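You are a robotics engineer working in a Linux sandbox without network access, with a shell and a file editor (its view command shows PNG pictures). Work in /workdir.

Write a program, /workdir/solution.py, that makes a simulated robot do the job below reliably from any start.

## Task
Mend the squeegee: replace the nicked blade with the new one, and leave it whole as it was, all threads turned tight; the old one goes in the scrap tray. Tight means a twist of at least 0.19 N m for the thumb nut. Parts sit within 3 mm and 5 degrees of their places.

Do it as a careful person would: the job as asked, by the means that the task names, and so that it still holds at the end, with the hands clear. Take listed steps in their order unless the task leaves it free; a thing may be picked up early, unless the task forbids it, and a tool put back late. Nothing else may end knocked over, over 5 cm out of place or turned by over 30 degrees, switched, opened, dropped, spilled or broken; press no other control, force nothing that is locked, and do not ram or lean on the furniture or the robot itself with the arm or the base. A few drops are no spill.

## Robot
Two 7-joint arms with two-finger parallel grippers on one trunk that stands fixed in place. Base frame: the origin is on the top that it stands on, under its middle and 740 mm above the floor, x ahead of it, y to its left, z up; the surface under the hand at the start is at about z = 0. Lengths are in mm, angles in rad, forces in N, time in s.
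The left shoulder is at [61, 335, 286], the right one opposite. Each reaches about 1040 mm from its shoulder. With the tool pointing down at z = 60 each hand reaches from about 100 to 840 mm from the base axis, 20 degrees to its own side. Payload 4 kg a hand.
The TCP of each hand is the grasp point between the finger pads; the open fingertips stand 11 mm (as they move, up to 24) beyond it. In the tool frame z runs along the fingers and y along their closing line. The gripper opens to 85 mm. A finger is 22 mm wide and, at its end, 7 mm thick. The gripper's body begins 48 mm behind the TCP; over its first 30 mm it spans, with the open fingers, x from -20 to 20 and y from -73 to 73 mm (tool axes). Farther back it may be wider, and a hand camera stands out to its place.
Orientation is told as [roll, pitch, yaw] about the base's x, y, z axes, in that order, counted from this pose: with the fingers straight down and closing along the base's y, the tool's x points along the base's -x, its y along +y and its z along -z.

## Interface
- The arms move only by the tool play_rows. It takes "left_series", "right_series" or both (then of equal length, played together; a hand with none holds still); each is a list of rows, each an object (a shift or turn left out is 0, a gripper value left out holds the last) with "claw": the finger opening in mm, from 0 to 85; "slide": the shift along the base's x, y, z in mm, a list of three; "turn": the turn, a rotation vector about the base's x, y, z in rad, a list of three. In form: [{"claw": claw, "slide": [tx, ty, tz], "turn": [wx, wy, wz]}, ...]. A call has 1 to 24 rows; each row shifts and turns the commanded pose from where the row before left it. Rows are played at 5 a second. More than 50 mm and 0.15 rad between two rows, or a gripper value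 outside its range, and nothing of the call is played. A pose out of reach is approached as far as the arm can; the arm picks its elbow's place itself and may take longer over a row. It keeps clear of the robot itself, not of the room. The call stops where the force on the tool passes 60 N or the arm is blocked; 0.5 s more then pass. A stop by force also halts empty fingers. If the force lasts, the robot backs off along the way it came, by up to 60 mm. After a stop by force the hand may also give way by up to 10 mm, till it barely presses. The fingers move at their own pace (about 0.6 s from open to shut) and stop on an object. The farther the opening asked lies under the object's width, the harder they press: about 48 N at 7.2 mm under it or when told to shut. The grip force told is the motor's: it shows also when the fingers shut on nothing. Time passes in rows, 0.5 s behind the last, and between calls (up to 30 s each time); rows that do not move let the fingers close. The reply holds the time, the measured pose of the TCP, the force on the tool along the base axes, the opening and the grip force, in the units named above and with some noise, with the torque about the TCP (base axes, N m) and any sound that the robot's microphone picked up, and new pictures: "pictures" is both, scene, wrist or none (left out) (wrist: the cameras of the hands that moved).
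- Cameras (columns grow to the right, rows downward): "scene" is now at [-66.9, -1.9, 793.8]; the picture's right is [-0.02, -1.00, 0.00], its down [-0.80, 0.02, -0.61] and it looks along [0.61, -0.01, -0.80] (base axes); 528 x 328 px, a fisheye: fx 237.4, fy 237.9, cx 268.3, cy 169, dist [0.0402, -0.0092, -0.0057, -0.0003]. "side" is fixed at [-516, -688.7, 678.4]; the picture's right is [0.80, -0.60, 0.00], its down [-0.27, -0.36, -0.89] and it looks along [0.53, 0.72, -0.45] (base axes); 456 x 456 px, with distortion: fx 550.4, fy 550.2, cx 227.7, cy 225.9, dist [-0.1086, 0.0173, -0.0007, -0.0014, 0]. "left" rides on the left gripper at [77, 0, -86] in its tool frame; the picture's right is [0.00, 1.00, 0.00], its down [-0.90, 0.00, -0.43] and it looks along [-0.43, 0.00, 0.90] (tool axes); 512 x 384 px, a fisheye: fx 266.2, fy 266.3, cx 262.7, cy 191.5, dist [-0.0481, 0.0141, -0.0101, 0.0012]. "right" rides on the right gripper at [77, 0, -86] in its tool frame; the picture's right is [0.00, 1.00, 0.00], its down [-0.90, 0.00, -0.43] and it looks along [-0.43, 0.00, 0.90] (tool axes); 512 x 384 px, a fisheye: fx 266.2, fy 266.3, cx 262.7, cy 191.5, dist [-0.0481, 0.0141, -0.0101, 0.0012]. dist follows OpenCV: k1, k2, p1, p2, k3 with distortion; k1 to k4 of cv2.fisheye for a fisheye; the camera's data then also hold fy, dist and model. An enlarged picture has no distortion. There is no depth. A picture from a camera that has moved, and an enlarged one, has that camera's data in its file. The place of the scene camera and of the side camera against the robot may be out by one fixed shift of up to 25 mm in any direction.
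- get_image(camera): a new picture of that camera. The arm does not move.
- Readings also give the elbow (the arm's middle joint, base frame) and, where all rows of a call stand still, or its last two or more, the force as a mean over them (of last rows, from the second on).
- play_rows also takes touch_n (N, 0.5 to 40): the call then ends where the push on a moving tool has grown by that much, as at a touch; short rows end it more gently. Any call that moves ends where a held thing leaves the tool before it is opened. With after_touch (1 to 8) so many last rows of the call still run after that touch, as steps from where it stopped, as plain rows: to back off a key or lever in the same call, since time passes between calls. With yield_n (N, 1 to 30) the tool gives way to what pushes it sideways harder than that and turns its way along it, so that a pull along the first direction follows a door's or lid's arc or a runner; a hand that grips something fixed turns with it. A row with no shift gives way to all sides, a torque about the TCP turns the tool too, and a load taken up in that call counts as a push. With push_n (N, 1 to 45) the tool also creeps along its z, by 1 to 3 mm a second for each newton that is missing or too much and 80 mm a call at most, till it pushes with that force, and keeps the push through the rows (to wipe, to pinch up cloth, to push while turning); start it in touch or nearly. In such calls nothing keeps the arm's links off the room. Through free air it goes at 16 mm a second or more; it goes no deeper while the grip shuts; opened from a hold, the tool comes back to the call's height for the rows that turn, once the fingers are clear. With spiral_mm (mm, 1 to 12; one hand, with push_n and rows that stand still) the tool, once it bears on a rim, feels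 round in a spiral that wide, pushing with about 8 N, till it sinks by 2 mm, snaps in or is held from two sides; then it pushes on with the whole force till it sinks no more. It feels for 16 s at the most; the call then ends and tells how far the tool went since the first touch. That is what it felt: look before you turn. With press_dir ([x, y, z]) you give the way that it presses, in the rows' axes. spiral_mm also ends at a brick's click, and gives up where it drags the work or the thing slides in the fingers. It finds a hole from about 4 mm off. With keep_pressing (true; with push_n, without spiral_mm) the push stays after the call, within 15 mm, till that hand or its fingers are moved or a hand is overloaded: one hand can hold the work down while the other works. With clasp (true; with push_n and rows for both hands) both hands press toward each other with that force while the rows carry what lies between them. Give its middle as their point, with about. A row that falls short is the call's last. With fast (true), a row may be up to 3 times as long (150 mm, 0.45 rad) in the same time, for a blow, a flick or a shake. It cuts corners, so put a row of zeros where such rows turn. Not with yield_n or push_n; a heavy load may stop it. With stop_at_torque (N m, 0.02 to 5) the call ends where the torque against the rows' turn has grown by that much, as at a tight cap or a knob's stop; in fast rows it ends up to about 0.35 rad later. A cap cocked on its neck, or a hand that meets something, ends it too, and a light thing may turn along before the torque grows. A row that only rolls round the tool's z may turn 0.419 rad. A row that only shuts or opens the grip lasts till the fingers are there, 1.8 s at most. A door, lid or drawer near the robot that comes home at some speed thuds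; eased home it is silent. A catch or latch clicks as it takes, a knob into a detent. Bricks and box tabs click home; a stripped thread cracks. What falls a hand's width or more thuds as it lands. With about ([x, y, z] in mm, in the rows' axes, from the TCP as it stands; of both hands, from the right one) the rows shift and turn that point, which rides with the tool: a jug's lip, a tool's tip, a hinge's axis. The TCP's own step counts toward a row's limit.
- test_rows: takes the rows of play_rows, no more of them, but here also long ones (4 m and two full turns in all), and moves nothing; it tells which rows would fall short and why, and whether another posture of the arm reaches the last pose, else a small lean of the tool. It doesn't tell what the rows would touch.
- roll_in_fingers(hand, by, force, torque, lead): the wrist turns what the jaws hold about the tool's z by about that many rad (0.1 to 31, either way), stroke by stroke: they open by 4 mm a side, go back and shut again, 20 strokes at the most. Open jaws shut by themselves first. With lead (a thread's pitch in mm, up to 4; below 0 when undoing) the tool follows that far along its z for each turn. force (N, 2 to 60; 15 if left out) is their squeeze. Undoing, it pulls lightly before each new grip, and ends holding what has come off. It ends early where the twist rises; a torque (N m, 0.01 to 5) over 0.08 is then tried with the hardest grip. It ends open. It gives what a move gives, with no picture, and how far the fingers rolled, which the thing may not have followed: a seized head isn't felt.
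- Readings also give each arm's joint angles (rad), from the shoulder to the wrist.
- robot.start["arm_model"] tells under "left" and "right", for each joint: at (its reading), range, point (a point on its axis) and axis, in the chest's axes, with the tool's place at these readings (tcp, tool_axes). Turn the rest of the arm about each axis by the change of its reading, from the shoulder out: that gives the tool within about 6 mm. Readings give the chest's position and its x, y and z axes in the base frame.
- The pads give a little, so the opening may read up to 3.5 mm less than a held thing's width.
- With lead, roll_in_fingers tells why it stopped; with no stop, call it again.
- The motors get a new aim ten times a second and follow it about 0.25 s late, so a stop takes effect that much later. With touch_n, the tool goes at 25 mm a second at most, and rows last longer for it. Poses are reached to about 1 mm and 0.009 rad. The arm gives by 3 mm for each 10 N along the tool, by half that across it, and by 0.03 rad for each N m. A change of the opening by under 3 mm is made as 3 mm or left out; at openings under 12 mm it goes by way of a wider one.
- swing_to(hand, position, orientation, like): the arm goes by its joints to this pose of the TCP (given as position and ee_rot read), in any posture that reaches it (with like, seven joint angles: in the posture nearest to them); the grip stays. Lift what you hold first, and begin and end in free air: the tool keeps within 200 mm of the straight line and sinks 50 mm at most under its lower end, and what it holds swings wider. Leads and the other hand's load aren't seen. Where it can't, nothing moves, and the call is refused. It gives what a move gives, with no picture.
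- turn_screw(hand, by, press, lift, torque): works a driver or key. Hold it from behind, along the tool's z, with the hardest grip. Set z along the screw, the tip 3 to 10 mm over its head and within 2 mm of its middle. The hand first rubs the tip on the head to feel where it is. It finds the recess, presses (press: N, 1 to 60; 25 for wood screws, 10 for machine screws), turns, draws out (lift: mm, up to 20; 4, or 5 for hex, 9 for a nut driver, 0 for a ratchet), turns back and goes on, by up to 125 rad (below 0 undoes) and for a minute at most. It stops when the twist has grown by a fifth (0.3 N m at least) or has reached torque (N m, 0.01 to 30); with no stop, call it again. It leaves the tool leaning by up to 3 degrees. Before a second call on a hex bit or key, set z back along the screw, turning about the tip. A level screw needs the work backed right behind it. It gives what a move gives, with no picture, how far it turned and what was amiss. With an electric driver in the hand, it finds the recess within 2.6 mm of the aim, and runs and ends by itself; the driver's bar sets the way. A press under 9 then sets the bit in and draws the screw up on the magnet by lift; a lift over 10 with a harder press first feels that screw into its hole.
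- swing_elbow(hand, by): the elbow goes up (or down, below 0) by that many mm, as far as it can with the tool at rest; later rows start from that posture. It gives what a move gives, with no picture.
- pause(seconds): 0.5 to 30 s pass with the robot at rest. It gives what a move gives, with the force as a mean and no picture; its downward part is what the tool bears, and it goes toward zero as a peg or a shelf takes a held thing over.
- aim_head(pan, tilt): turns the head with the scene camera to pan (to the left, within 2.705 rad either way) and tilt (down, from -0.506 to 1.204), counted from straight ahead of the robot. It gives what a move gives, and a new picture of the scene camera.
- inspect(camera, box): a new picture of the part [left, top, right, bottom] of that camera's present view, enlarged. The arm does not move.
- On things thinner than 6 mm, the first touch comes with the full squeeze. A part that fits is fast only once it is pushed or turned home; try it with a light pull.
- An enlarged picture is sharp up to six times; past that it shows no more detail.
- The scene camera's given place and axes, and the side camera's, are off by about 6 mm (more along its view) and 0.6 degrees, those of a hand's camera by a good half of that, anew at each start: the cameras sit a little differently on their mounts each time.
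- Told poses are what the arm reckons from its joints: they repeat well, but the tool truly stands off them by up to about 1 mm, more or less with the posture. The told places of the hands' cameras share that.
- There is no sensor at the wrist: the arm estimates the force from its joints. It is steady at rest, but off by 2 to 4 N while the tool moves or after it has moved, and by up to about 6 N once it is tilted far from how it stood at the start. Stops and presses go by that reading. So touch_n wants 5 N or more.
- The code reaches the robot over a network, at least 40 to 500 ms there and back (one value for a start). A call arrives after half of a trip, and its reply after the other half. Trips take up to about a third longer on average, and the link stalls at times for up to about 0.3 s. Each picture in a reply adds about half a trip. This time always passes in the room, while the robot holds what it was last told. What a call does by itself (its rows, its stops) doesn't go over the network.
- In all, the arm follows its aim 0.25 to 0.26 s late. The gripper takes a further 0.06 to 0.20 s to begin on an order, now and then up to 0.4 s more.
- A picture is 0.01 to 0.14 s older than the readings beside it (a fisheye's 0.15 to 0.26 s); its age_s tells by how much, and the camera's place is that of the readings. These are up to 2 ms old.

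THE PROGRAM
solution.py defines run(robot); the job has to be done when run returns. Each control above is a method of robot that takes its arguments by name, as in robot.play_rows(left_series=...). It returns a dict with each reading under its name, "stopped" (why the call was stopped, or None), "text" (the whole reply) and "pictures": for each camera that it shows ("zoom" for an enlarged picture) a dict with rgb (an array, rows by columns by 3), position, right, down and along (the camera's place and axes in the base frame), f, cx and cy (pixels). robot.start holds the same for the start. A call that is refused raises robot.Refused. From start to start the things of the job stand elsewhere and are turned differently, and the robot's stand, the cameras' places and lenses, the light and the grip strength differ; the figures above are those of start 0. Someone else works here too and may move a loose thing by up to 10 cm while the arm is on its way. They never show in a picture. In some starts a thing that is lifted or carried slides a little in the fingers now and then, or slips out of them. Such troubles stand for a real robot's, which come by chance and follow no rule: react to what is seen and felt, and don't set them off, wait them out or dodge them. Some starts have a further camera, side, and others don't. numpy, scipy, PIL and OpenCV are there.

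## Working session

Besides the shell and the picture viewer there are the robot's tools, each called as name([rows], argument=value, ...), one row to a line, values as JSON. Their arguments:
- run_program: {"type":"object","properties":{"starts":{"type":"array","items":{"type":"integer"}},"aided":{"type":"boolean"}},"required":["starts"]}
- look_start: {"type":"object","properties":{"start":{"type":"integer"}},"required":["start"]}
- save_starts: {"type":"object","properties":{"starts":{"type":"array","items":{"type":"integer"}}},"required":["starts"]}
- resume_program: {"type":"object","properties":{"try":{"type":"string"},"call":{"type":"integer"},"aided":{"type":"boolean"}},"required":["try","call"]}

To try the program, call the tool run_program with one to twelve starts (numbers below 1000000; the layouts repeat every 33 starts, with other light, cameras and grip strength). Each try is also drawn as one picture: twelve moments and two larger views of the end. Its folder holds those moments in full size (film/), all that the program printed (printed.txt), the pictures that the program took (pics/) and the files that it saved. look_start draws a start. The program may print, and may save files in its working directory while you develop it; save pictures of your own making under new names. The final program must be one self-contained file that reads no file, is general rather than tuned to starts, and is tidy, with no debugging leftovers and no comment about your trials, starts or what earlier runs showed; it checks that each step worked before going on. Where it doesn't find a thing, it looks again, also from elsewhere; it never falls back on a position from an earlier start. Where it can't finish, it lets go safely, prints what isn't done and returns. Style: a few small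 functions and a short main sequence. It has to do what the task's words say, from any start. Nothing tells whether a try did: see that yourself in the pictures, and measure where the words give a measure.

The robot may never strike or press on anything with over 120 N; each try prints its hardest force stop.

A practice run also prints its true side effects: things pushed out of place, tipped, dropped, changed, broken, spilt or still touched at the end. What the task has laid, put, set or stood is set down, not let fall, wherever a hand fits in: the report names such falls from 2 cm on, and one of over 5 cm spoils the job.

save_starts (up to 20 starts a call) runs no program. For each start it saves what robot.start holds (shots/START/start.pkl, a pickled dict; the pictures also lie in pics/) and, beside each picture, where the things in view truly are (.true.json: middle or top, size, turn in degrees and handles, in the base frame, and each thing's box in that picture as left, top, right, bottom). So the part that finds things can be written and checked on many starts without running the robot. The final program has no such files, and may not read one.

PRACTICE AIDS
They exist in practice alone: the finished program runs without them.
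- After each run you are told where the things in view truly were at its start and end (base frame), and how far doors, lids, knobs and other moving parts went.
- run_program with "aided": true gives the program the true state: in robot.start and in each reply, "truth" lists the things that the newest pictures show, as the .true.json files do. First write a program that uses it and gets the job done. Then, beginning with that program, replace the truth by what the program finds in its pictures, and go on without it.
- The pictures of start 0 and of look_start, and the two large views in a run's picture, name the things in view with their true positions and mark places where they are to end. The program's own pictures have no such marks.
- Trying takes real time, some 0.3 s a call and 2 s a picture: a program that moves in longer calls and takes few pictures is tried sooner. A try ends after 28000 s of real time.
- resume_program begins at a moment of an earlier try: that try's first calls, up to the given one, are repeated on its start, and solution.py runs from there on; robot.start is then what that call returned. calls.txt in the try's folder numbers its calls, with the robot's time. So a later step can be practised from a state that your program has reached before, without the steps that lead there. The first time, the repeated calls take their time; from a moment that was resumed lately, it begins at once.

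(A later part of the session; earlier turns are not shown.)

```bash
cd /workdir/dev; cat p1_vision.py
```

```text
"""Mend a screen-printing squeegee: swap its nicked blade for the new one.

Lengths are in mm and angles in rad; a pose is a 4 x 4 matrix in the base frame.
A part's frame lies in its underside, midway between its two holes, with y along
its length and x toward the back of the handle. A hand's frame lies at the TCP,
with z up toward the wrist, y along the closing line and x toward its camera.
"""
from contextlib import suppress
from dataclasses import dataclass, field
from itertools import product

import cv2
import numpy as np
from scipy.interpolate import interp1d
from scipy.optimize import least_squares
from scipy.spatial.transform import Rotation

STUDS = (-62.0, 62.0)       # where the studs stand along the handle
STUD_TOP = 37.3
LEDGE, BAR_SEAT, NUT_SEAT = 12.0, 21.0, 29.0    # undersides of the mounted parts
THREAD = 6.0                # engaged length; the pitch is 1 mm
TRAY_FLOOR = 4.0
SHOULDER = (61.0, 335.0, 286.0)     # the left one
CARRY = 46.0                # the height of a carried part's underside
TURNING = 57.0              # the height of the TCP while it turns a nut
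TIGHT = 0.25                # N m, as the median of noisy readings; the job asks for 0.19
LEANS = (0, -0.15, 0.15, -0.3, 0.3, -0.45, 0.42, -0.6)     # of a hand about its closing line
MIDDLE, CELL = (280.0, 0.0), 4.0                            # of the map of the table
GREEN, GREY, BLACK, WOOD, ORANGE = (-3, -0.2), (-0.15, 0.17), (-0.2, 0.2), (0.17, 3), (0.3, 3)    # log(red / green)
# The freedoms of a fitted pose: x, y, z, roll, pitch, yaw.
FLAT, UPRIGHT, GRIPPED, LOOSE = (1, 1, 0, 0, 0, 1), (1, 1, 1, 0, 0, 0), (1, 1, 1, 1, 0, 1), (1, 1, 1, 1, 1, 1)


class Trouble(Exception):
    """A step did not work out."""


# ---------------------------------------------------------------- geometry

def frame(x=0.0, y=0.0, z=0.0, roll=0.0, pitch=0.0, yaw=0.0):
    pose = np.eye(4)
    pose[:3, :3] = Rotation.from_euler("xyz", [roll, pitch, yaw]).as_matrix()
    pose[:3, 3] = x, y, z
    return pose


def wrap(angle):
    return (angle + np.pi) % (2 * np.pi) - np.pi


def numbers(pose, near_yaw=0.0):
    """x, y, z, roll, pitch and yaw of a pose, with the yaw unwound toward near_yaw."""
    roll, pitch, yaw = Rotation.from_matrix(pose[:3, :3]).as_euler("xyz")
    return np.array([*pose[:3, 3], roll, pitch, near_yaw + wrap(yaw - near_yaw)])


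def apply(pose, points):
    return np.asarray(points, float) @ pose[:3, :3].T + pose[:3, 3]


def relative(origin, pose):
    return np.linalg.inv(origin) @ pose


def level(pose, z):
    """The pose laid flat at height z."""
    return frame(*pose[:2, 3], z, yaw=numbers(pose)[5])


def raised(pose, by):
    return frame(z=by) @ pose


def distance(pose, other):
    return np.linalg.norm(pose[:3, 3] - other[:3, 3])


def unit(vectors):
    return vectors / (np.linalg.norm(vectors, axis=-1, keepdims=True) + 1e-12)


# ---------------------------------------------------------------- the parts
# An outline samples upright walls: x, y, outward normal, foot z, top z, edge radius.

def wall(start, end, foot, top, radius=0.0):
    along = np.subtract(end, start)
    points = np.linspace(start, end, int(np.hypot(*along) / 6) + 12)[1:-1]
    return np.array([[*p, *unit(along[::-1] * [1, -1]), foot, top, radius] for p in points])


def box(front, back, half, foot, top):
    corners = [(front, -half), (back, -half), (back, half), (front, half)]
    return np.vstack([wall(corners[i - 1], corners[i], foot, top) for i in range(4)])


def ring(y, radius, foot, top, count=24):
    angles = np.linspace(0, 2 * np.pi, count, endpoint=False)
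    return np.array([[radius * c, y + radius * s, c, s, foot, top, 0]
                     for c, s in zip(np.cos(angles), np.sin(angles))])


@dataclass(eq=False)
class Part:
    name: str
    front: float
    back: float
    length: float
    height: float
    colour: tuple
    walls: np.ndarray
    free: tuple
    seat: np.ndarray = None     # its place on the handle
    pose: np.ndarray = None     # where it was last seen or put
    load: list = field(default_factory=list)    # what is mounted on it, from the bottom up

    @property
    def width(self):
        return self.back - self.front

    @property
    def round(self):
        return self.width == self.length

    @property
    def middle(self):
        return frame((self.front + self.back) / 2)

    @property
    def half_turn(self):
        return frame(self.front + self.back, yaw=np.pi)

    @property
    def face(self):
        """The uppermost plate of its load, or the part itself."""
        return [self, *(part for part in self.load if not part.round)][-1]

    @property
    def outline(self):
        outline = self.walls
        for part in self.load:
            x, y, z = part.seat[:3, 3]
            uncovered = ~part.covers(outline[:, :2] - (x, y), 1)
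            outline = np.vstack([outline[uncovered], part.walls + (x, y, 0, 0, z, z, 0)])
        return outline

    def covers(self, points, margin):
        """Which points, given in the part's frame, lie over or under it."""
        x, y = points[..., 0], points[..., 1]
        return (x > self.front - margin) & (x < self.back + margin) & (abs(y) < self.length / 2 + margin)


def plate(name, front, height, colour, seat):
    foot = height if colour == GREY else 0     # bright metal mirrors its ground: only its top edges show
    walls = [box(front, 15, 110, foot, height), *(ring(y, 3.7, height, height) for y in STUDS)]
    return Part(name, front, 15, 220, height, colour, np.vstack(walls), LOOSE, frame(z=seat))


def thumb_nut(name, stud):
    return Part(name, -13, 13, 26, 15, BLACK, ring(0, 12.7, 5.9, 15.1, 97), UPRIGHT, frame(0, stud, NUT_SEAT))


def wooden_handle():
    walls = [wall((70.5, -104), (70.5, 104), 16.8, 16.8, 15.5), wall((-19.2, 110), (-19.2, -110), 1, 11),
             wall((42, -110.4), (72, -110.4), 2, 29), wall((72, 110.4), (42, 110.4), 2, 29),
             wall((-19, -110.4), (15, -110.4), 1, 11), wall((15, 110.4), (-19, 110.4), 1, 11),
             *(ring(y, 2.6, LEDGE, 36.5) for y in STUDS)]
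    return Part("handle", -19, 85, 220, 15, WOOD, np.vstack(walls), FLAT)


def scrap_tray():
    return Part("scrap tray", -55, 55, 264, 30, GREY, box(-54.5, 54.5, 132, 30, 30), FLAT)


# ---------------------------------------------------------------- seeing

class View:
    """A picture with its camera, and with the hand that carries the camera, if any."""

    def __init__(self, picture, mount=np.eye(4), hand=None, gap=0.0):
        self.picture, self.mount, self.hand, self.gap = picture, mount, hand, gap
        self.screens = []       # parts that hide what is under them
        self.fisheye = picture.get("model") == "fisheye"
        self.blur = 0.7 if self.fisheye else 1.5
        self.image = np.log(cv2.GaussianBlur(np.float32(picture["rgb"]), (0, 0), self.blur) + 20)

    @property
    def eye(self):
        told = np.column_stack([self.picture[name] for name in ("right", "down", "along", "position")])
        return np.vstack([told, (0, 0, 0, 1)]) @ self.mount

    def project(self, points, remount=np.eye(4)):
        camera = self.picture
        x, y, z = np.moveaxis(apply(np.linalg.inv(self.eye @ remount), points), -1, 0)
        scale = 1 / np.maximum(z, 1)
        if self.fisheye:
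            off_axis = np.hypot(x, y) + 1e-9
            angle = np.arctan2(off_axis, z).clip(max=1.5)
            scale = angle * np.polyval([*camera["dist"][::-1], 1], angle ** 2) / off_axis
        return np.stack([camera["cx"] + camera["f"] * x * scale,
                         camera["cy"] + camera.get("fy", camera["f"]) * y * scale], -1)

    def shows(self, points):
        """Which points lie in the picture and are not hidden by the gripper."""
        pixels = self.project(points)
        shown = ((pixels > 2) & (pixels < np.array(self.image.shape[1::-1]) - 3)).all(-1)
        shown &= unit(points - self.eye[:3, 3]) @ self.eye[:3, 2] > 0.5
        for screen in self.screens:
            eye, spots = (apply(np.linalg.inv(screen.pose), each) for each in (self.eye[:3, 3], points))
            for z in (0, screen.height):
                crossings = eye + (spots - eye) * (z - eye[2]) / (spots - eye)[..., 2:]
                shown &= ~screen.covers(crossings, 1.5) | (spots[..., 2] > z + 2)
        if self.hand is None:
            return shown
        eye = relative(self.hand, self.eye)[:3, 3]
        rays = apply(np.linalg.inv(self.hand), points) - eye
        for face in (12, -12):
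            share = (face - eye[0]) / np.minimum(rays[..., 0], -1e-6)
            y, z = abs(eye[1] + share * rays[..., 1]), eye[2] + share * rays[..., 2]
            finger = (y > self.gap / 2 - 1) & (z > -25) & ((y < self.gap / 2 + 14) | (z > 5))
            shown &= ~((share < 1) & (finger | (z > 44)))
        return shown

    def sample(self, pixels):
        return cv2.remap(self.image, np.float32(pixels), None, cv2.INTER_LINEAR,
                         borderMode=cv2.BORDER_REPLICATE)

    def from_above(self, centre, half, z, cell):
        """The plane at height z as a map (axis 0 is x): its points, colours and what of it is shown."""
        steps = np.arange(-(half // cell), half // cell + 1) * cell
        points = np.stack(np.meshgrid(centre[0] + steps, centre[1] + steps, z, indexing="ij"), -1)[:, :, 0]
        in_reach = (points[..., 0] > 0) & (points[..., 0] < 620)
        return points, self.sample(self.project(points)), self.shows(points) & in_reach


def silhouette(outline, eye):
    """Where the walls end as seen from eye: the points, and the ways along and outward at each."""
    facing = ((eye[:2] - outline[:, :2]) * outline[:, 2:4]).sum(1) > outline[:, 6]
    points = np.c_[outline[:, :2], np.where(facing, outline[:, 4], outline[:, 5])]
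    along = outline[:, [3, 2, 2]] * (-1, 1, 0)
    outward = unit(np.cross(along, eye - points))
    return points + outward * outline[:, 6:], along, outward


def find_edges(view, outline, pose, reach):
    """Seek a clear edge within reach of each point of the outline that the view shows.

    Gives the points that have one, the normals of the planes through those edges and the eye
    (in the camera's frame), and how many points are shown.
    """
    points, along, outward = silhouette(outline, relative(pose, view.eye)[:3, 3])
    shown = view.shows(apply(pose, points))
    offsets = np.arange(-reach, reach + 0.01, 0.05)
    pixels = view.project(apply(pose, points[:, None] + outward[:, None] * offsets[:, None]))
    profiles = cv2.GaussianBlur(np.exp(view.sample(pixels)), (9, 1), 2)
    slopes = np.gradient(profiles, axis=1) / profiles.mean((1, 2), keepdims=True)
    contrast = np.linalg.norm(slopes - 0.5 * slopes.mean(-1, keepdims=True), axis=-1)
    contrast *= view.blur / (np.linalg.norm(np.gradient(pixels, axis=1), axis=-1) + 1e-6)
    peaks = (contrast >= cv2.dilate(contrast, np.ones((1, 3)))) & (contrast > 0.012)
    best = (contrast * peaks * np.exp(-(offsets / reach) ** 2)).argmax(1)
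    to_camera = relative(view.eye, pose)
    rays = apply(to_camera, points + outward * offsets[best, None])
    normals = unit(np.cross(along @ to_camera[:3, :3].T, rays))
    found = shown & peaks.any(1)
    return points[found], normals[found], shown.sum()


def misfits(view, edges, pose, remount=np.eye(4)):
    points, normals, _ = edges
    return (apply(relative(view.eye @ remount, pose), points) * normals).sum(1)


def agreement(view, outline, pose):
    """The share of the outline that lies on edges of the picture."""
    edges = find_edges(view, outline, pose, 2)
    tolerance = max(0.5, 0.7 * distance(view.eye, pose) / view.picture["f"])
    return (abs(misfits(view, edges, pose)) < tolerance).sum() / max(edges[2], len(outline) / 4)


def fit(views, outline, pose, free=FLAT, reaches=(6, 3, 1.5), calibrate=False):
    """Fit an outline to the views: its pose and its agreement. With calibrate, correct their mounts too."""
    scale = np.tile([1, 1, 1, 0.01, 0.01, 0.01], 2) * np.r_[free, [calibrate] * 6]

    def residuals(change, soft):
        shift, remount = (frame(*half) for half in (change * scale).reshape(2, 6))
        gaps = np.concatenate([misfits(*pair, pose @ shift, remount) for pair in pairs])
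        return np.r_[change / 20, soft * np.sign(gaps) * np.sqrt(np.log1p((gaps / soft) ** 2))]

    for reach in reaches:
        pairs = [(view, find_edges(view, outline, pose, reach)) for view in views]
        change = least_squares(residuals, np.zeros(12), args=(reach / 5,), xtol=1e-3).x * scale
        pose = pose @ frame(*change[:6])
        for view in views:
            view.mount = view.mount @ frame(*change[6:])
    return pose, np.mean([agreement(view, outline, pose) for view in views])


def confirm(view, part, free=FLAT):
    """Refine the pose of a part that should be about where it is thought to be."""
    pose, agreed = fit([view], part.outline, part.pose, np.minimum(part.free, free))
    if agreed < 0.5:
        raise Trouble(f"the {part.name} is not where it should be")
    part.pose = pose


def tint(image, colour):
    redness = image[..., 0] - image[..., 1]
    return (redness > colour[0]) & (redness < colour[1])


def spot_rectangle(view, part, centre, half, z, cell=2.5):
    """The likeliest place of an oblong part that lies at height z, by edges and colour: score and pose."""
    points, image, shown = view.from_above(centre, half, z + part.height, cell)
    shown = cv2.erode(np.uint8(shown), np.ones((3, 3)))
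    slopes = np.stack(np.gradient(image, axis=(0, 1)), -1) * shown[..., None, None]
    tinted = np.float32(tint(image, part.colour) * shown)
    wide, long, mid = round(part.width / 2 / cell), round(part.length / 2 / cell), len(image) // 2
    best = (0.0, frame(*centre))
    for yaw in np.radians(np.arange(-90, 90, 2.0)):
        axes = frame(yaw=yaw)[:2, :2]
        across, along = np.moveaxis(np.linalg.norm(slopes @ np.float32(axes), axis=2), -1, 0)
        turn = cv2.getRotationMatrix2D((mid, mid), -np.degrees(yaw), 1)
        layers = cv2.warpAffine(cv2.merge([across - along, along - across, tinted]), turn, tinted.shape)
        edges = layers[..., :2].clip(0)
        edges = cv2.dilate(edges / (edges + 0.06), np.ones((2, 2)))
        sides, ends = cv2.blur(edges[..., 0], (2 * long, 1)), cv2.blur(edges[..., 1], (1, 2 * wide))
        score = np.roll(sides, wide, 0) * np.roll(sides, -wide, 0)
        score *= (np.roll(ends, long, 1) + np.roll(ends, -long, 1)) / 2
        score = np.cbrt(score) * cv2.blur(layers[..., 2], (2 * long - 1, 2 * wide - 1))
        if score.max() > best[0]:
            offset = (np.array(np.unravel_index(score.argmax(), score.shape)) - mid) * cell
            best = (score.max(), frame(*centre[:2], z, yaw=yaw) @ frame(*offset) @ np.linalg.inv(part.middle))
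    return best


def spot_disc(view, part, centre, half, z, cell=2.5):
    """The likeliest place of a black round part that lies at height z: score and pose."""
    points, image, shown = view.from_above(centre, half, z + 0.7 * part.height, cell)
    light = cv2.GaussianBlur(image.max(-1), (0, 0), 0.8) * shown

    def around(radius):
        steps = np.round(ring(0, radius / cell, 0, 0, 12)[:, :2]).astype(int)
        return np.sort([np.roll(light, step, (0, 1)) for step in steps], axis=0)

    darker = around(part.width / 2 + 7)[2] - around(part.width / 2 - 4)[-2]
    score = np.tanh(2 * darker) * cv2.erode(np.uint8(shown & tint(image, part.colour)), np.ones((5, 5)))
    score *= 1 - np.linalg.norm(points[..., :2] - centre[:2], axis=-1) / 700
    return score.max(), frame(*points.reshape(-1, 3)[score.argmax(), :2], z)


def spot(view, part, centre, half, cell=2.5):
    """The likeliest places of any part around centre, the best first: scores and poses, either way round."""
    if part.load:
        score, pose = spot_rectangle(view, part.face, centre, half, part.face.seat[2, 3], cell)
        return [(score, level(pose, 0))]
    seek, heights = spot_disc if part.round else spot_rectangle, (0,) if part.free == FLAT else (0, 13, 28)
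    return sorted((seek(view, part, centre, half, z, cell) for z in heights), key=lambda found: -found[0])


def clutter(image):
    """Where a map of the table shows anything but its bare top."""
    slope = np.linalg.norm(np.gradient(image.mean(-1), axis=(0, 1)), axis=0)
    quarter = len(image) * 3 // 8
    unlike = image - np.median(image[quarter:-quarter, quarter:-quarter], axis=(0, 1))
    return (slope > 0.035) | (np.ptp(unlike, axis=-1) > 0.15)
```

```bash
cd /workdir/dev; cat p2_hand.py
```

```text
# ---------------------------------------------------------------- the hands

def fingertip(gap):
    """How far the fingertips stand beyond the TCP at this opening."""
    return np.sqrt(57.15 ** 2 - (gap / 2 - 6.2) ** 2) - 33.15


class Hand:
    """One arm with its gripper and its camera."""

    def __init__(self, robot, side):
        self.robot, self.side, self.reply = robot, side, robot.start
        self.sign = 1 if side == "left" else -1
        self.rest = frame(340, 740 * self.sign, 330, yaw=self.sign)
        self.aim = self.pose            # the commanded pose, which is steadier than the measured one
        self.mount = None               # the correction of the camera's place, once it is measured
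        self.held = self.grip = None    # the part in the fingers, and the hand's pose on it

    def read(self, name):
        return self.reply[f"{self.side}_{name}"]

    @property
    def pose(self):
        return frame(*self.read("position"), *self.read("ee_rot")) @ frame(yaw=np.pi)

    def wrist(self, pose):
        """From the shoulder to the wrist."""
        return apply(pose, (0, 0, 310)) - np.multiply(SHOULDER, (1, self.sign, 1))

    def bearing(self, pose):
        """The yaw at which the last joint is in the middle of its range."""
        return np.arctan2(*self.wrist(pose)[1::-1])

    def yaw(self, pose):
        return numbers(pose, self.bearing(pose))[5]

    def into_reach(self, pose, margin=0):
        """The pose shifted level so that the wrist is neither too near the shoulder nor too far."""
        *outward, height = self.wrist(pose)
        near, far = np.sqrt((np.array([250 + margin, 722 - margin]) ** 2 - height ** 2).clip(190 ** 2))
        radius = np.hypot(*outward)
        return frame(*np.multiply(outward, radius.clip(near, far) / radius - 1)) @ pose

    def strain(self, pose):
        """How awkward a pose is; from 1 on it is out of reach."""
        twist = self.yaw(pose) - self.bearing(pose)
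        return distance(self.into_reach(pose, 45), pose) / 40 + (twist / 3) ** 6

    def rows(self, start, pose, step, turn):
        """Rows from start to pose, straight as far as the reach allows, and the numbers of their end."""
        stations = np.linspace(start, numbers(pose, self.bearing(pose)), 30)
        for station in stations[1:-1]:
            station[:3] = self.into_reach(frame(*station))[:3, 3]
        lengths = np.linalg.norm(np.diff(stations, axis=0).reshape(-1, 2, 3), axis=2)
        progress = np.r_[0, np.cumsum((lengths / (step, turn)).max(1) + 1e-6)]
        marks = np.linspace(0, progress[-1], int(progress[-1]) + 2)
        poses = [frame(*station) for station in interp1d(progress, stations, axis=0)(marks)]
        return [{"slide": list(b[:3, 3] - a[:3, 3]),
                 "turn": list(Rotation.from_matrix(b[:3, :3] @ a[:3, :3].T).as_rotvec())}
                for a, b in zip(poses, poses[1:])], stations[-1]

    @property
    def place(self):
        """The numbers of the aim, with the yaw unwound as the last joint is."""
        return numbers(self.aim, self.bearing(self.aim) - self.sign * self.read("joint angles")[6])

    def track(self, rows):
        """Move the aim along with the rows; where the hand has not followed, the aim is at the hand."""
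        for row in rows:
            self.aim[:3, 3] += row.get("slide", 0)
            self.aim[:3, :3] = Rotation.from_rotvec(row.get("turn", (0, 0, 0))).as_matrix() @ self.aim[:3, :3]
        lag = numbers(self.pose, self.place[5]) - self.place
        self.aim = frame(*self.place + lag * np.where(abs(lag) > np.repeat([2, 0.02], 3), 1, 0.25))

    def play(self, rows, **options):
        """Play any number of rows; tells why they were stopped, if they were."""
        for first in range(0, len(rows), 24):
            self.reply = self.robot.play_rows(**{f"{self.side}_series": rows[first:first + 24]}, **options)
            self.track(rows[first:first + 24])
            if self.held and abs(self.read("finger_gap") - self.held.width) > 4:
                part, self.held = self.held, None
                part.pose = level(self.pose @ np.linalg.inv(self.grip), 0)
                raise Trouble(f"the {part.name} is not in the fingers")
            if self.reply["stopped"]:
                return self.reply["stopped"]

    def go(self, pose, step=45, claw=None, within=6):
        """Move through free air."""
        rows, _ = self.rows(self.place, pose, step, 0.14)
        if claw is not None:
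            rows[0]["claw"] = claw
        stopped = self.play(rows)
        if stopped or distance(self.pose, pose) > within:
            raise Trouble(f"the {self.side} hand did not get there: {stopped or 'out of reach'}")

    def feel(self, pose):
        """Move slowly until a touch; tells how far above the pose that was."""
        self.play(self.rows(self.place, pose, 2.2, 0.05)[0], touch_n=7)
        return self.pose[2, 3] - pose[2, 3]

    def reaches(self, *poses):
        """Whether the arm can pass through these poses without meeting the robot itself."""
        rows, place = [], self.place
        for pose in poses:
            leg, place = self.rows(place, pose, 110, 0.8)
            rows += leg
        try:
            return "every row is in reach" in self.robot.test_rows(**{f"{self.side}_series": rows})["text"]
        except self.robot.Refused:
            return False

    def look(self):
        """A picture at rest. A held part is measured in it, since it may have slid."""
        self.reply = self.robot.pause(seconds=0.5)
        picture = self.robot.get_image(camera=self.side)["pictures"][self.side]
        view = View(picture, np.eye(4) if self.mount is None else self.mount, self.pose, self.read("finger_gap"))
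        if part := self.held:
            part.pose = self.pose @ np.linalg.inv(self.grip)
            confirm(view, part, FLAT if part.round else GRIPPED)
            self.grip, view.screens = relative(part.pose, self.pose), [part]
        return view

    def look_down(self, pose, height, yaw=0.0, aside=0.0):
        """Open the fingers and take a picture from above the pose, or from as near as the arm gets."""
        above = frame(*pose[:2, 3], height)
        stance = self.into_reach(above @ frame(yaw=self.bearing(above) + yaw) @ frame(-15, aside), 15)
        self.go(stance, claw=85, within=150)
        return self.look()

    def rise(self, to=110):
        if self.pose[2, 3] < to - 25:
            self.go(raised(self.aim, to - self.aim[2, 3]), 20, within=np.inf)

    def grasp(self, part, grip):
        """Check from close above that the part still lies there, and shut the fingers on it."""
        self.go(raised(part.pose @ grip, 55), claw=part.width + 10)
        confirm(self.look(), part)
        self.go(raised(part.pose @ grip, 20), 15)
        if self.feel(part.pose @ grip) > part.height / 2:
            raise Trouble(f"something is in the fingers' way at the {part.name}")
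        self.held, self.grip = part, relative(part.pose, self.pose)
        self.play([{"claw": part.width - 15}, {}])

    def lower(self, goal):
        """Bring the held part down on the goal; tells how far above it the part has landed."""
        self.go(level(goal, CARRY) @ self.grip, 15)
        return self.feel(raised(goal @ self.grip, -5)) - 5

    def lift(self):
        underside = (self.aim @ np.linalg.inv(self.grip))[2, 3]
        self.go(raised(self.aim, max(CARRY - underside, 3)), 4)

    def release(self):
        part, self.held = self.held, None
        part.pose = self.pose @ np.linalg.inv(self.grip)
        self.play([{"claw": part.width + 10}])
        self.rise()

    def let_go(self):
        """Open the fingers while taking back any push, so that they do not spring down."""
        self.play([{"claw": min(85, self.read("finger_gap") + 11), "slide": [0, 0, 4]}, {}, {}])

    def park(self):
        """Go to rest at the side, and bring the elbow back to its plain posture."""
        self.rise(200)
        self.go(self.rest, within=np.inf)
        if abs(self.read("joint angles")[2]) > 1:
            told = numbers(self.rest @ frame(yaw=np.pi)).tolist()
            with suppress(self.robot.Refused):
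                self.reply = self.robot.swing_to(hand=self.side, position=told[:3], orientation=told[3:],
                                                 like=[-self.sign, 0.3, 0, 1.4, 0, 1.4, 0])
                self.aim = self.pose
```

```bash
cd /workdir/dev; cat p3_job.py; cat p9_debug.py; cat mk.sh; cat ed.py; ls /workdir/runs
```

```text
# ---------------------------------------------------------------- the work

class Bench:
    """The hands and the things on the table. One hand works while the other rests."""

    def __init__(self, robot):
        self.robot = robot
        self.hands = [Hand(robot, "left"), Hand(robot, "right")]
        self.hand = self.hands[0]
        self.handle, self.tray = wooden_handle(), scrap_tray()
        self.old_blade = plate("nicked blade", -41, 9, ORANGE, LEDGE)
        self.new_blade = plate("new blade", -41, 9, GREEN, LEDGE)
        self.bar = plate("clamp bar", -15, 8, GREY, BAR_SEAT)
        self.nuts = [thumb_nut("first nut", STUDS[0]), thumb_nut("second nut", STUDS[1])]
        self.handle.load = [self.old_blade, self.bar, *self.nuts]
        self.parts = [self.new_blade, *self.handle.load]
        self.table = self.clutter = None
        self.setbacks = 0       # in the present step

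    def use(self, hand):
        if hand is not self.hand:
            self.hand.park()
            self.hand = hand
        return hand

    def effort(self, hand, *poses):
        return max(hand.strain(pose) for pose in poses) + 0.15 * (hand is not self.hand)

    def hand_for(self, pose):
        low = frame(*pose[:2, 3], TURNING)
        return min(self.hands, key=lambda hand: self.effort(hand, low @ frame(yaw=hand.bearing(low))))

    # ------------------------------------------------------------ finding

    def overview(self):
        self.hand.park()
        return View(self.robot.aim_head(pan=0, tilt=1.15)["pictures"]["scene"])

    def look_for(self, part, *stance):
        view = self.hand.look_down(*stance)
        view.screens = [other for other in self.parts if other is not part and other not in part.load]
        return view

    def lookouts(self, part):
        """Where to look for a part: at its last place, where the head sees it, then all over the table."""
        yield part.pose
        yield spot(self.overview(), part, MIDDLE, 720, CELL)[0][1]
        grid = [frame(x, y) for x in (180, 360) for y in (-480, -240, 0, 240, 480)]
        yield from sorted(grid, key=lambda place: distance(place, part.pose))

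    def sightings(self, part, hand):
        """Measure the part as if it had not moved, then wherever something like it is spotted."""
        self.use(hand or self.hand_for(part.pose))
        yield self.measure(part, part.pose)
        for place in self.lookouts(part):
            self.use(hand or self.hand_for(place))
            for score, pose in spot(self.look_for(part, place, 250), part, place[:2, 3], part.length / 2 + 140):
                yield self.measure(part, pose) if score > 0.25 else (0,)

    def measure(self, part, guess):
        """Fit the part to close views, which also calibrate a new camera: agreement, pose and mount."""
        calibrate = self.hand.mount is None
        stances = [(-2.2, -50), (-0.8, 0), (0.8, 0), (2.2, 50)] if calibrate else [(-0.8, 0), (0.8, 0)]
        views = [self.look_for(part, guess @ part.face.middle, 90 + part.length / 4, *each) for each in stances]
        fits = []
        for free in {tuple(np.minimum(part.free, GRIPPED)), part.free}:
            for way in (guess, guess @ part.face.half_turn):
                pose, agreed = fit(views, part.outline, way, free, (12, 8, 5, 3, 1.5), calibrate)
                plain = 0.02 * pose[:3, 0] @ part.pose[:3, 0] * (not calibrate) - 0.12 * (free == LOOSE)
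                fits.append((agreed + plain, pose, views[0].mount))
        return max(fits, key=lambda found: found[0])

    def locate(self, part, hand=None):
        """Find the part's pose. The longer the search, the less the best sighting has to agree."""
        best = (0,)
        for count, sighting in enumerate(self.sightings(part, hand)):
            best = max(best, sighting, key=lambda found: found[0])
            if best[0] > max(0.77 - 0.05 * count, 0.55):
                _, pose, mount = best
                part.pose = pose if pose[2, 2] < np.cos(0.02) else level(pose, pose[2, 3])
                for each in part.load:
                    each.pose = part.pose @ each.seat
                if self.hand.mount is None:
                    self.hand.mount = mount
                return
        raise Trouble(f"the {part.name} is nowhere to be seen")

    def find(self, part):
        """Locate a part; tells whether it sits on the studs."""
        if part in self.handle.load:
            self.locate(self.handle)
            self.handle.load.remove(part)
        self.locate(part)
        x, y, z = relative(self.handle.pose @ part.seat, part.pose)[:3, 3]
        if np.hypot(x, y) < 3 and z < (THREAD + 1.6 if part.round else 4):
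            self.handle.load.append(part)
        return part in self.handle.load

    def survey(self):
        """Find the things, calibrate the hands' cameras and map the bare table."""
        for hand in self.hands:
            hand.rise(345)
            hand.park()
        head, things = self.overview(), (self.handle, self.tray, self.new_blade)
        for part in things:
            part.pose = spot(head, part, MIDDLE, 720, CELL)[0][1]
        glimpses = np.array([(part.pose @ part.face.middle)[:3, 3] for part in things])
        for hand in self.hands:
            self.locate(self.handle, hand)
        self.locate(self.tray)
        self.locate(self.new_blade)
        errors = glimpses - [(part.pose @ part.face.middle)[:3, 3] for part in things]
        points, image, _ = head.from_above(MIDDLE, 640, 0, CELL)
        self.table, self.clutter = points - np.median(errors, axis=0).clip(-35, 35) * (1, 1, 0), clutter(image)
        return True

    def free_places(self, part):
        """Poses on the bare table with room for the part and the fingers, the handiest first."""
        x, y, _ = np.moveaxis(self.table, -1, 0)
        taken = self.clutter | (np.hypot(x - SHOULDER[0], abs(y) - SHOULDER[1]) < 110)
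        for other in (self.handle, self.tray, *self.parts):
            if other is not self.hand.held and other not in self.handle.load:
                taken |= other.covers(apply(np.linalg.inv(other.pose), self.table), 22 * (other is self.handle) + 5)
        room = cv2.distanceTransform(np.uint8(~taken), cv2.DIST_L2, 5) * CELL
        remote = np.linalg.norm(self.table - self.handle.pose[:3, 3], axis=-1) + abs(y) / 2
        remote += 10 * abs(x - x.clip(140, 440))
        places = []
        for turn in (0,) if part.round else np.linspace(-1.5, 1.5, 11):
            heading = frame(yaw=numbers(self.handle.pose if part.round else part.pose)[5] + turn)
            spine = np.outer(np.linspace(-0.5, 0.5, 9), heading[:2, 1]) * (part.length - part.width)
            least = np.min([np.roll(room, step, (0, 1)) for step in np.round(spine / CELL).astype(int)], axis=0)
            cost = (remote + 50 * abs(turn) + 15 * (part.width / 2 + 40 - least).clip(0))[::4, ::4].ravel()
            places += [(cost[i], frame(*self.table[::4, ::4].reshape(-1, 3)[i]) @ heading) for i in cost.argsort()[:40]]
        return [pose @ np.linalg.inv(part.middle) for _, pose in sorted(places, key=lambda place: place[0])[:80]]

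    # ------------------------------------------------------------ carrying

    def grips(self, part):
        """The hand's poses on the part, with their leans. Each setback shifts them, in case of an obstacle."""
        place = frame(yaw=self.setbacks) if part.round else part.middle @ frame(y=40 * np.sin(2.1 * self.setbacks))
        return [(abs(lean), place @ frame(z=1.5 + 11 * abs(np.sin(lean)), pitch=lean, yaw=yaw)
                 @ frame(z=fingertip(part.width))) for yaw in (-np.pi / 2, np.pi / 2) for lean in LEANS]

    def take(self, part, goals):
        """Pick the part up with a grip that serves one of the goals too; gives that goal, or None."""
        plans = [(self.effort(hand, part.pose @ grip, goal @ grip), lean + rank / 50, hand, grip, goal)
                 for hand in self.hands for lean, grip in self.grips(part) if hand.strain(part.pose @ grip) < 1
                 for rank, goal in enumerate(goals)]
        plans = sorted((plan for plan in plans if plan[0] < 1.1), key=lambda plan: plan[0] + plan[1]
                       + abs(plan[2].yaw(plan[4] @ plan[3]) - plan[2].yaw(part.pose @ plan[3])) ** 2 / 8)
        for _, _, hand, grip, goal in plans[:40]:
            way = [level(part.pose, CARRY), part.pose, level(part.pose, CARRY), level(goal, CARRY), goal]
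            if self.use(hand).reaches(*(pose @ grip for pose in way)):
                hand.grasp(part, grip)
                self.lift_off(part)
                return goal

    def lift_off(self, part):
        """Lift the grasped part; where the handle comes up with a nut, put both back."""
        hand, handle = self.hand, self.handle
        start, screwed = hand.aim.copy(), part.round and part in handle.load
        handle.load = [other for other in handle.load if other is not part]
        hand.lift()
        if screwed and fit([hand.look()], handle.outline, handle.pose, GRIPPED)[0][2, 3] > 5:
            hand.feel(start)
            hand.release()
            handle.load.append(part)
            raise Trouble(f"the {part.name} has not come off")

    def set_down(self, goals, tolerance=4):
        """Release the held part on the first of the goals that it goes right down on."""
        hand, name = self.hand, self.hand.held.name
        for goal in goals:
            if hand.lower(goal) < tolerance:
                return hand.release()
            hand.lift()
            hand.look()
        raise Trouble(f"the {name} does not go down to its place")

    def set_aside(self, part):
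        goal = self.take(part, self.free_places(part))
        if goal is None:
            raise Trouble(f"the {part.name} is out of reach")
        self.set_down([goal])

    def bring(self, part, host, seats):
        """Put the part on one of its seats on the host; where no one grip serves, only put it handier."""
        goal = self.take(part, [host.pose @ seat for seat in seats])
        if goal is None:
            return self.set_aside(part)
        seat, hand = relative(host.pose, goal), self.hand
        if host is self.handle:
            beside = level(host.pose, CARRY) @ frame(-40) @ frame(yaw=numbers(seat)[5]) @ hand.grip
            hand.go(hand.into_reach(beside, 10), 15, within=40)
            confirm(hand.look(), host)
        around = [frame(), *(frame(*point[:2]) for point in ring(0, 1.3, 0, 0, 4))]
        self.set_down([host.pose @ seat @ shift for shift in around], 1.5 if part.round else 4)

    # ------------------------------------------------------------ screwing

    def swing_room(self, nut):
        """The widest swing of the hand round a nut that keeps clear of the robot: its middle and its width."""
        over = frame(*nut.pose[:2, 3], TURNING)
        for width, shift in product((4.4, 3.2, 2.0, 1.0), (0, -0.4, 0.4, -1, 1, -1.6, 1.6)):
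            middle = over @ frame(yaw=self.hand.bearing(over) + shift)
            swing = [middle @ frame(yaw=yaw) for yaw in np.linspace(-0.5, 0.5, 12) * (width + 0.4)]
            if abs(shift) + width / 2 < 2.7 and self.hand.reaches(*swing):
                return middle, width
        raise Trouble(f"there is no room to turn the {nut.name}")

    def straddle(self, nut, stance):
        """Bring the fingers down round a nut on its stud, and feel that it is there."""
        hand = self.hand
        hand.go(raised(stance, 22), claw=36)
        if hand.feel(stance) > 3 or hand.play([{"claw": 20}]) or not 22 < hand.read("finger_gap") < 29:
            raise Trouble(f"the fingers do not get hold of the {nut.name}")

    def run_nut(self, nut, turns):
        """Turn a nut stroke by stroke, pressing down so that the squeegee does not turn along."""
        hand, (middle, width) = self.hand, self.swing_room(nut)
        strokes = int(abs(turns) * 2 * np.pi / width) + 1
        sweep = turns * 2 * np.pi / strokes
        stance = middle @ frame(yaw=-sweep / 2)
        rows = [{"claw": 10}, *[{"turn": [0, 0, sweep / 11]}] * 11,
                {"claw": 36}, *[{"turn": [0, 0, -sweep / 11]}] * 11]
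        self.straddle(nut, stance)
        for _ in range(strokes):
            if hand.play(rows, push_n=11, stop_at_torque=0.9) or hand.read("finger_gap") < 30:
                raise Trouble(f"the hand was stopped while turning the {nut.name}")
            if distance(hand.pose, stance) > 1.5:
                hand.go(stance)
        hand.rise()

    def twist_tight(self, nut):
        """Give the nut short turns with the hardest grip till it resists; tells the torque that they took."""
        hand, (middle, _), torques = self.hand, self.swing_room(nut), [0] * 5
        self.straddle(nut, middle)
        while len(torques) < 35 and np.median(torques[-5:]) < TIGHT:
            hand.play([{"claw": 10}, {}, *[{"turn": [0, 0, -0.25]}] * 2], push_n=11)
            loaded = hand.read("wrist_torque")[2]
            hand.let_go()
            torques.append(loaded - hand.read("wrist_torque")[2])
            hand.go(middle @ frame(yaw=len(torques) % 5 * 0.16))    # a new hold on the knurl each time
        hand.rise()
        return np.median(torques[-5:])

    # ------------------------------------------------------------ the steps
    # Each looks how things stand, does what comes next, and tells whether its aim is reached.

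    def take_off(self, part):
        if self.find(part) and part.round:
            engaged = NUT_SEAT + THREAD - part.pose[2, 3]
            self.run_nut(part, np.clip(engaged + 1, 0, THREAD) + 0.7)
            self.locate(part)
            if part.pose[2, 3] < NUT_SEAT + THREAD - 1.2:
                raise Trouble(f"the {part.name} is still on its thread")
        self.set_aside(part)
        return True

    def scrap(self, part):
        self.find(part)
        self.locate(self.tray)
        corners = apply(relative(self.tray.pose, part.pose), [*product((part.front, part.back), (-110, 110), (0,))])
        if self.tray.covers(corners, 3).all() and corners[:, 2].max() < TRAY_FLOOR + 8:
            return True
        seat = raised(np.linalg.inv(part.middle), TRAY_FLOOR)
        self.bring(part, self.tray, [seat, seat @ part.half_turn])
        return False

    def mount(self, part):
        if self.find(part):
            return True
        self.locate(self.handle)
        seat = raised(part.seat, THREAD * part.round)
        self.bring(part, self.handle, [seat] if part is self.new_blade else [seat, seat @ part.half_turn])
        return False

    def tighten(self, nut):
        if not self.mount(nut):
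            return False
        free_turns = min(nut.pose[2, 3] - NUT_SEAT - 1, THREAD - 0.4)
        if free_turns > 0.3:
            self.run_nut(nut, -free_turns)
        torque = self.twist_tight(nut)
        print(f"The {nut.name} resists with {torque:.2f} N m.")
        return torque >= TIGHT and self.find(nut) and nut.pose[2, 3] < NUT_SEAT + 1.5

    def recover(self):
        """Empty the hand without dropping anything, and take it out of the way."""
        hand, troubles = self.hand, (Trouble, self.robot.Refused)
        with suppress(*troubles):
            if hand.held:
                hand.lift()
                hand.held.pose = hand.pose @ np.linalg.inv(hand.grip)
                places = [place for place in self.free_places(hand.held) if hand.strain(place @ hand.grip) < 1]
                hand.lower([*places, level(hand.held.pose, 0)][0])
        with suppress(*troubles):
            if hand.held:
                hand.feel(level(hand.pose @ np.linalg.inv(hand.grip), -2) @ hand.grip)
                hand.release()
            hand.let_go()
            hand.park()

    def achieve(self, step, *parts):
        self.setbacks = 0
        for _ in range(10):
            try:
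                if step(*parts):
                    return True
            except (Trouble, self.robot.Refused) as trouble:
                print(f"Setback: {trouble}.")
                self.setbacks += 1
                self.recover()
        return False


def run(robot):
    bench = Bench(robot)
    steps = [(bench.survey,),
             *((bench.take_off, part) for part in (*bench.nuts, bench.bar)),
             (bench.scrap, bench.old_blade),
             *((bench.mount, part) for part in (bench.new_blade, bench.bar)),
             *((bench.tighten, nut) for nut in bench.nuts)]
    while steps and bench.achieve(*steps[0]):
        steps.pop(0)
    bench.recover()
    for step, *parts in steps:
        print("Not done:", step.__name__.replace("_", " "), *(part.name for part in parts))


# ================= practice only =================
import pickle, traceback, time as _time
np.set_printoptions(precision=1, suppress=True, linewidth=220)
_LOG=open('log.txt','w'); _S={'n':0,'t':0,'truth':{},'calls':0}
def _N(p):
    n=numbers(p); n[3:]=np.degrees(n[3:]); return '['+' '.join('%.1f'%v for v in n)+']'
def _fmt(a):
    if isinstance(a,Part): return a.name
    if isinstance(a,Hand): return a.side
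    if isinstance(a,View): return getattr(a,'tag','view')
    if isinstance(a,np.ndarray): return _N(a) if a.shape==(4,4) else ('' if a.size>6 else str(a))
    if isinstance(a,(list,tuple)): return '('+','.join(_fmt(x) for x in a)+')' if len(a)<=4 else ''
    if isinstance(a,(float,np.floating)): return '%.2f'%a
    return getattr(a,'__name__',str(a))
def log(*a): print('%4d %6.1f'%(_S['calls'],_S['t']),*a,file=_LOG,flush=True)
def _trace(owner,name,before=False):
    f=getattr(owner,name) if owner else globals()[name]
    def g(*a,**k):
        args=' '.join(_fmt(x) for x in a if not isinstance(x,Bench))
        if before: log('>>',name,args)
        t=_time.process_time()
        try: r=f(*a,**k)
        except Trouble as e:
            if not getattr(e,'seen',0): log('!!! TROUBLE',name,e); e.seen=1
            raise
        t=_time.process_time()-t
        if not before: log('  ',name,args,'->',_fmt(r),'(%.1fs)'%t if t>1.5 else '')
        return r
    g.__name__=name; g.__doc__=f.__doc__
    setattr(owner,name,g) if owner else globals().__setitem__(name,g)
_trace(None,'spot')
_fit=fit
def fit(views,*a,**k):
    r=_fit(views,*a,**k)
    if len(views)==1: log('   fit',views[0].tag,_N(a[1]),'->',_fmt(r))
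    return r
for _n in('feel','reaches','lower'): _trace(Hand,_n)
for _n in('grasp','release','park'): _trace(Hand,_n,True)
for _n,_f in list(vars(Bench).items()):
    if callable(_f) and _n[0]!='_' and _n not in('use','effort','hand_for','lookouts','sightings','look_for','grips','free_places','achieve'): _trace(Bench,_n,_n not in('find','take','measure','twist_tight','swing_room'))
_measure=Bench.measure
def _m(self,part,guess):
    n=_S['n']; before=part.pose; r=_measure(self,part,guess)
    pickle.dump(dict(part=part.name,load=[p.name for p in part.load],guess=guess,before=before,views=range(n+1,_S['n']+1),result=r,truth=_S.get('now'),
        screens=[(p.name,p.pose) for p in self.parts if p is not part and p not in part.load]),open('m%03d.pkl'%(n+1),'wb'))
    return r
Bench.measure=_m
INJECT=0.45
_play=Hand.play; _grasp=Hand.grasp
def _g(self,part,grip):
    _grasp(self,part,grip); rng=_S.setdefault('rng',np.random.default_rng(int(abs(self.robot.start['pictures']['scene']['rgb'].sum()))))
    _S['drop']=rng.uniform(5,200 if part.round else 330) if rng.random()<INJECT else 1e9
def _p(self,rows,**o):
    if self.held and not o:
        for i,r in enumerate(rows):
            _S['drop']=_S.get('drop',1e9)-np.linalg.norm(r.get('slide',0))
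            if _S['drop']<0:
                _S['drop']=1e9; log('!!! INJECT',self.held.name)
                rows=[*rows[:i],{**r,'claw':self.held.width+9},*rows[i+1:i+3],{}]
                if len(rows)>24: _play(self,rows[:-8]); rows=rows[-8:]
                break
    return _play(self,rows,**o)
Hand.play=_p; Hand.grasp=_g
_vi=View.__init__
def _view(s,*a,**k):
    _vi(s,*a,**k); _S['n']+=1; s.tag='v%03d'%_S['n']
    p=dict(s.picture); p.update(hand=s.hand,gap=s.gap,mount=s.mount); pickle.dump(p,open(s.tag+'.pkl','wb'))
View.__init__=_view
class _Robot:
    def __init__(s,r): s.r=r; s.start=r.start; s.Refused=r.Refused; s.note(r.start)
    def note(s,rep):
        _S['t']=rep.get('time',_S['t']); ch=[]; _S['now']=rep.get('truth')
        for t in rep.get('truth') or []:
            if 'centre' in t and abs(t['centre'][1])<900 and t['name'] in('squeegee handle','clamp bar','thumb nut','nicked blade','new blade','blade rest','scrap tray','leaflet'):
                d='%s %d,%d,%d y%d t%d'%(t['name'],*t['centre'],t['yaw']+90,t['tilt']); h=_S['truth'].setdefault(t['name'],[])
                if d not in h[-(6 if 'nut' in d else 1):]: h.append(d); ch.append(d)
        if ch: log('      TRUE','; '.join(ch))
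    def __getattr__(s,name):
        f=getattr(s.r,name)
        def g(**k):
            rep=f(**k); _S['calls']+=1; _S['t']=rep.get('time',_S['t'])
            if name=='play_rows':
                h=_S['h']='left' if 'left_series' in k else 'right'; o={a:b for a,b in k.items() if 'series' not in a}
                log('        .',h[0],len(k[h+'_series']),o or '',rep[h+'_position'],rep[h+'_ee_rot'],'F',rep[h+'_force'],'Tz',rep[h+'_wrist_torque'][2],'gap',rep[h+'_finger_gap'],rep[h+'_grasp_force'],'j',np.array(rep[h+'_joint angles'])[[0,1,2,6]],rep['stopped'] or '')
            if name=='swing_to': log('   swing',rep[k['hand']+'_position'],rep[k['hand']+'_joint angles'])
            if name=='pause' and 'h' in _S and rep[_S['h']+'_finger_gap']<28: log('        pause F',rep[_S['h']+'_force'],'T',rep[_S['h']+'_wrist_torque'])
            x={a:b for a,b in rep.items() if a not in s.start and a!='truth' and 'mean' not in a and not any(w in a for w in('every row','joints allow','taken','stopped in'))}
            if x: log('      EXTRA',name,str(x)[:330])
            s.note(rep); return rep
        return g
_run=run
def run(robot):
    try: (globals().get('experiment') or _run)(_Robot(robot))
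    except Exception: traceback.print_exc(file=_LOG); _LOG.flush(); raise
#!/bin/sh
cd /workdir; cat dev/p1_vision.py dev/p2_hand.py dev/p3_job.py "$@" > solution.py; python3 -m py_compile solution.py
class F:
    def __init__(s,f): s.f='/workdir/dev/'+f; s.s=open(s.f).read()
    def __enter__(s): return s
    def __exit__(s,t,*a):
        if t is None: open(s.f,'w').write(s.s)
    def sub(s,a,b,new):
        i=s.s.index(a); j=s.s.index(b,i) if b else len(s.s); s.s=s.s[:i]+new+s.s[j:]
    def rep(s,a,b):
        assert s.s.count(a)==1,(a,s.s.count(a)); s.s=s.s.replace(a,b)
003_start1
004_start1
005_start1
006_start1
007_start1
008_start1
009_start31
010_start1
011_start1
012_start18
012_start51
012_start7
013_start33
013_start38
013_start42
013_start47
013_start53
013_start57
013_start59
013_start64
014_start7
015_start7
016_start7
017_start7
018_start0
018_start1
018_start2
018_start3
018_start4
018_start5
018_start6
018_start8
019_start0
019_start1
019_start10
019_start11
019_start12
019_start13
019_start14
019_start15
019_start16
019_start17
019_start19
019_start9
020_start16
021_start16
022_start17
022_start20
022_start21
022_start22
022_start23
022_start24
022_start25
022_start26
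022_start27
022_start28
```

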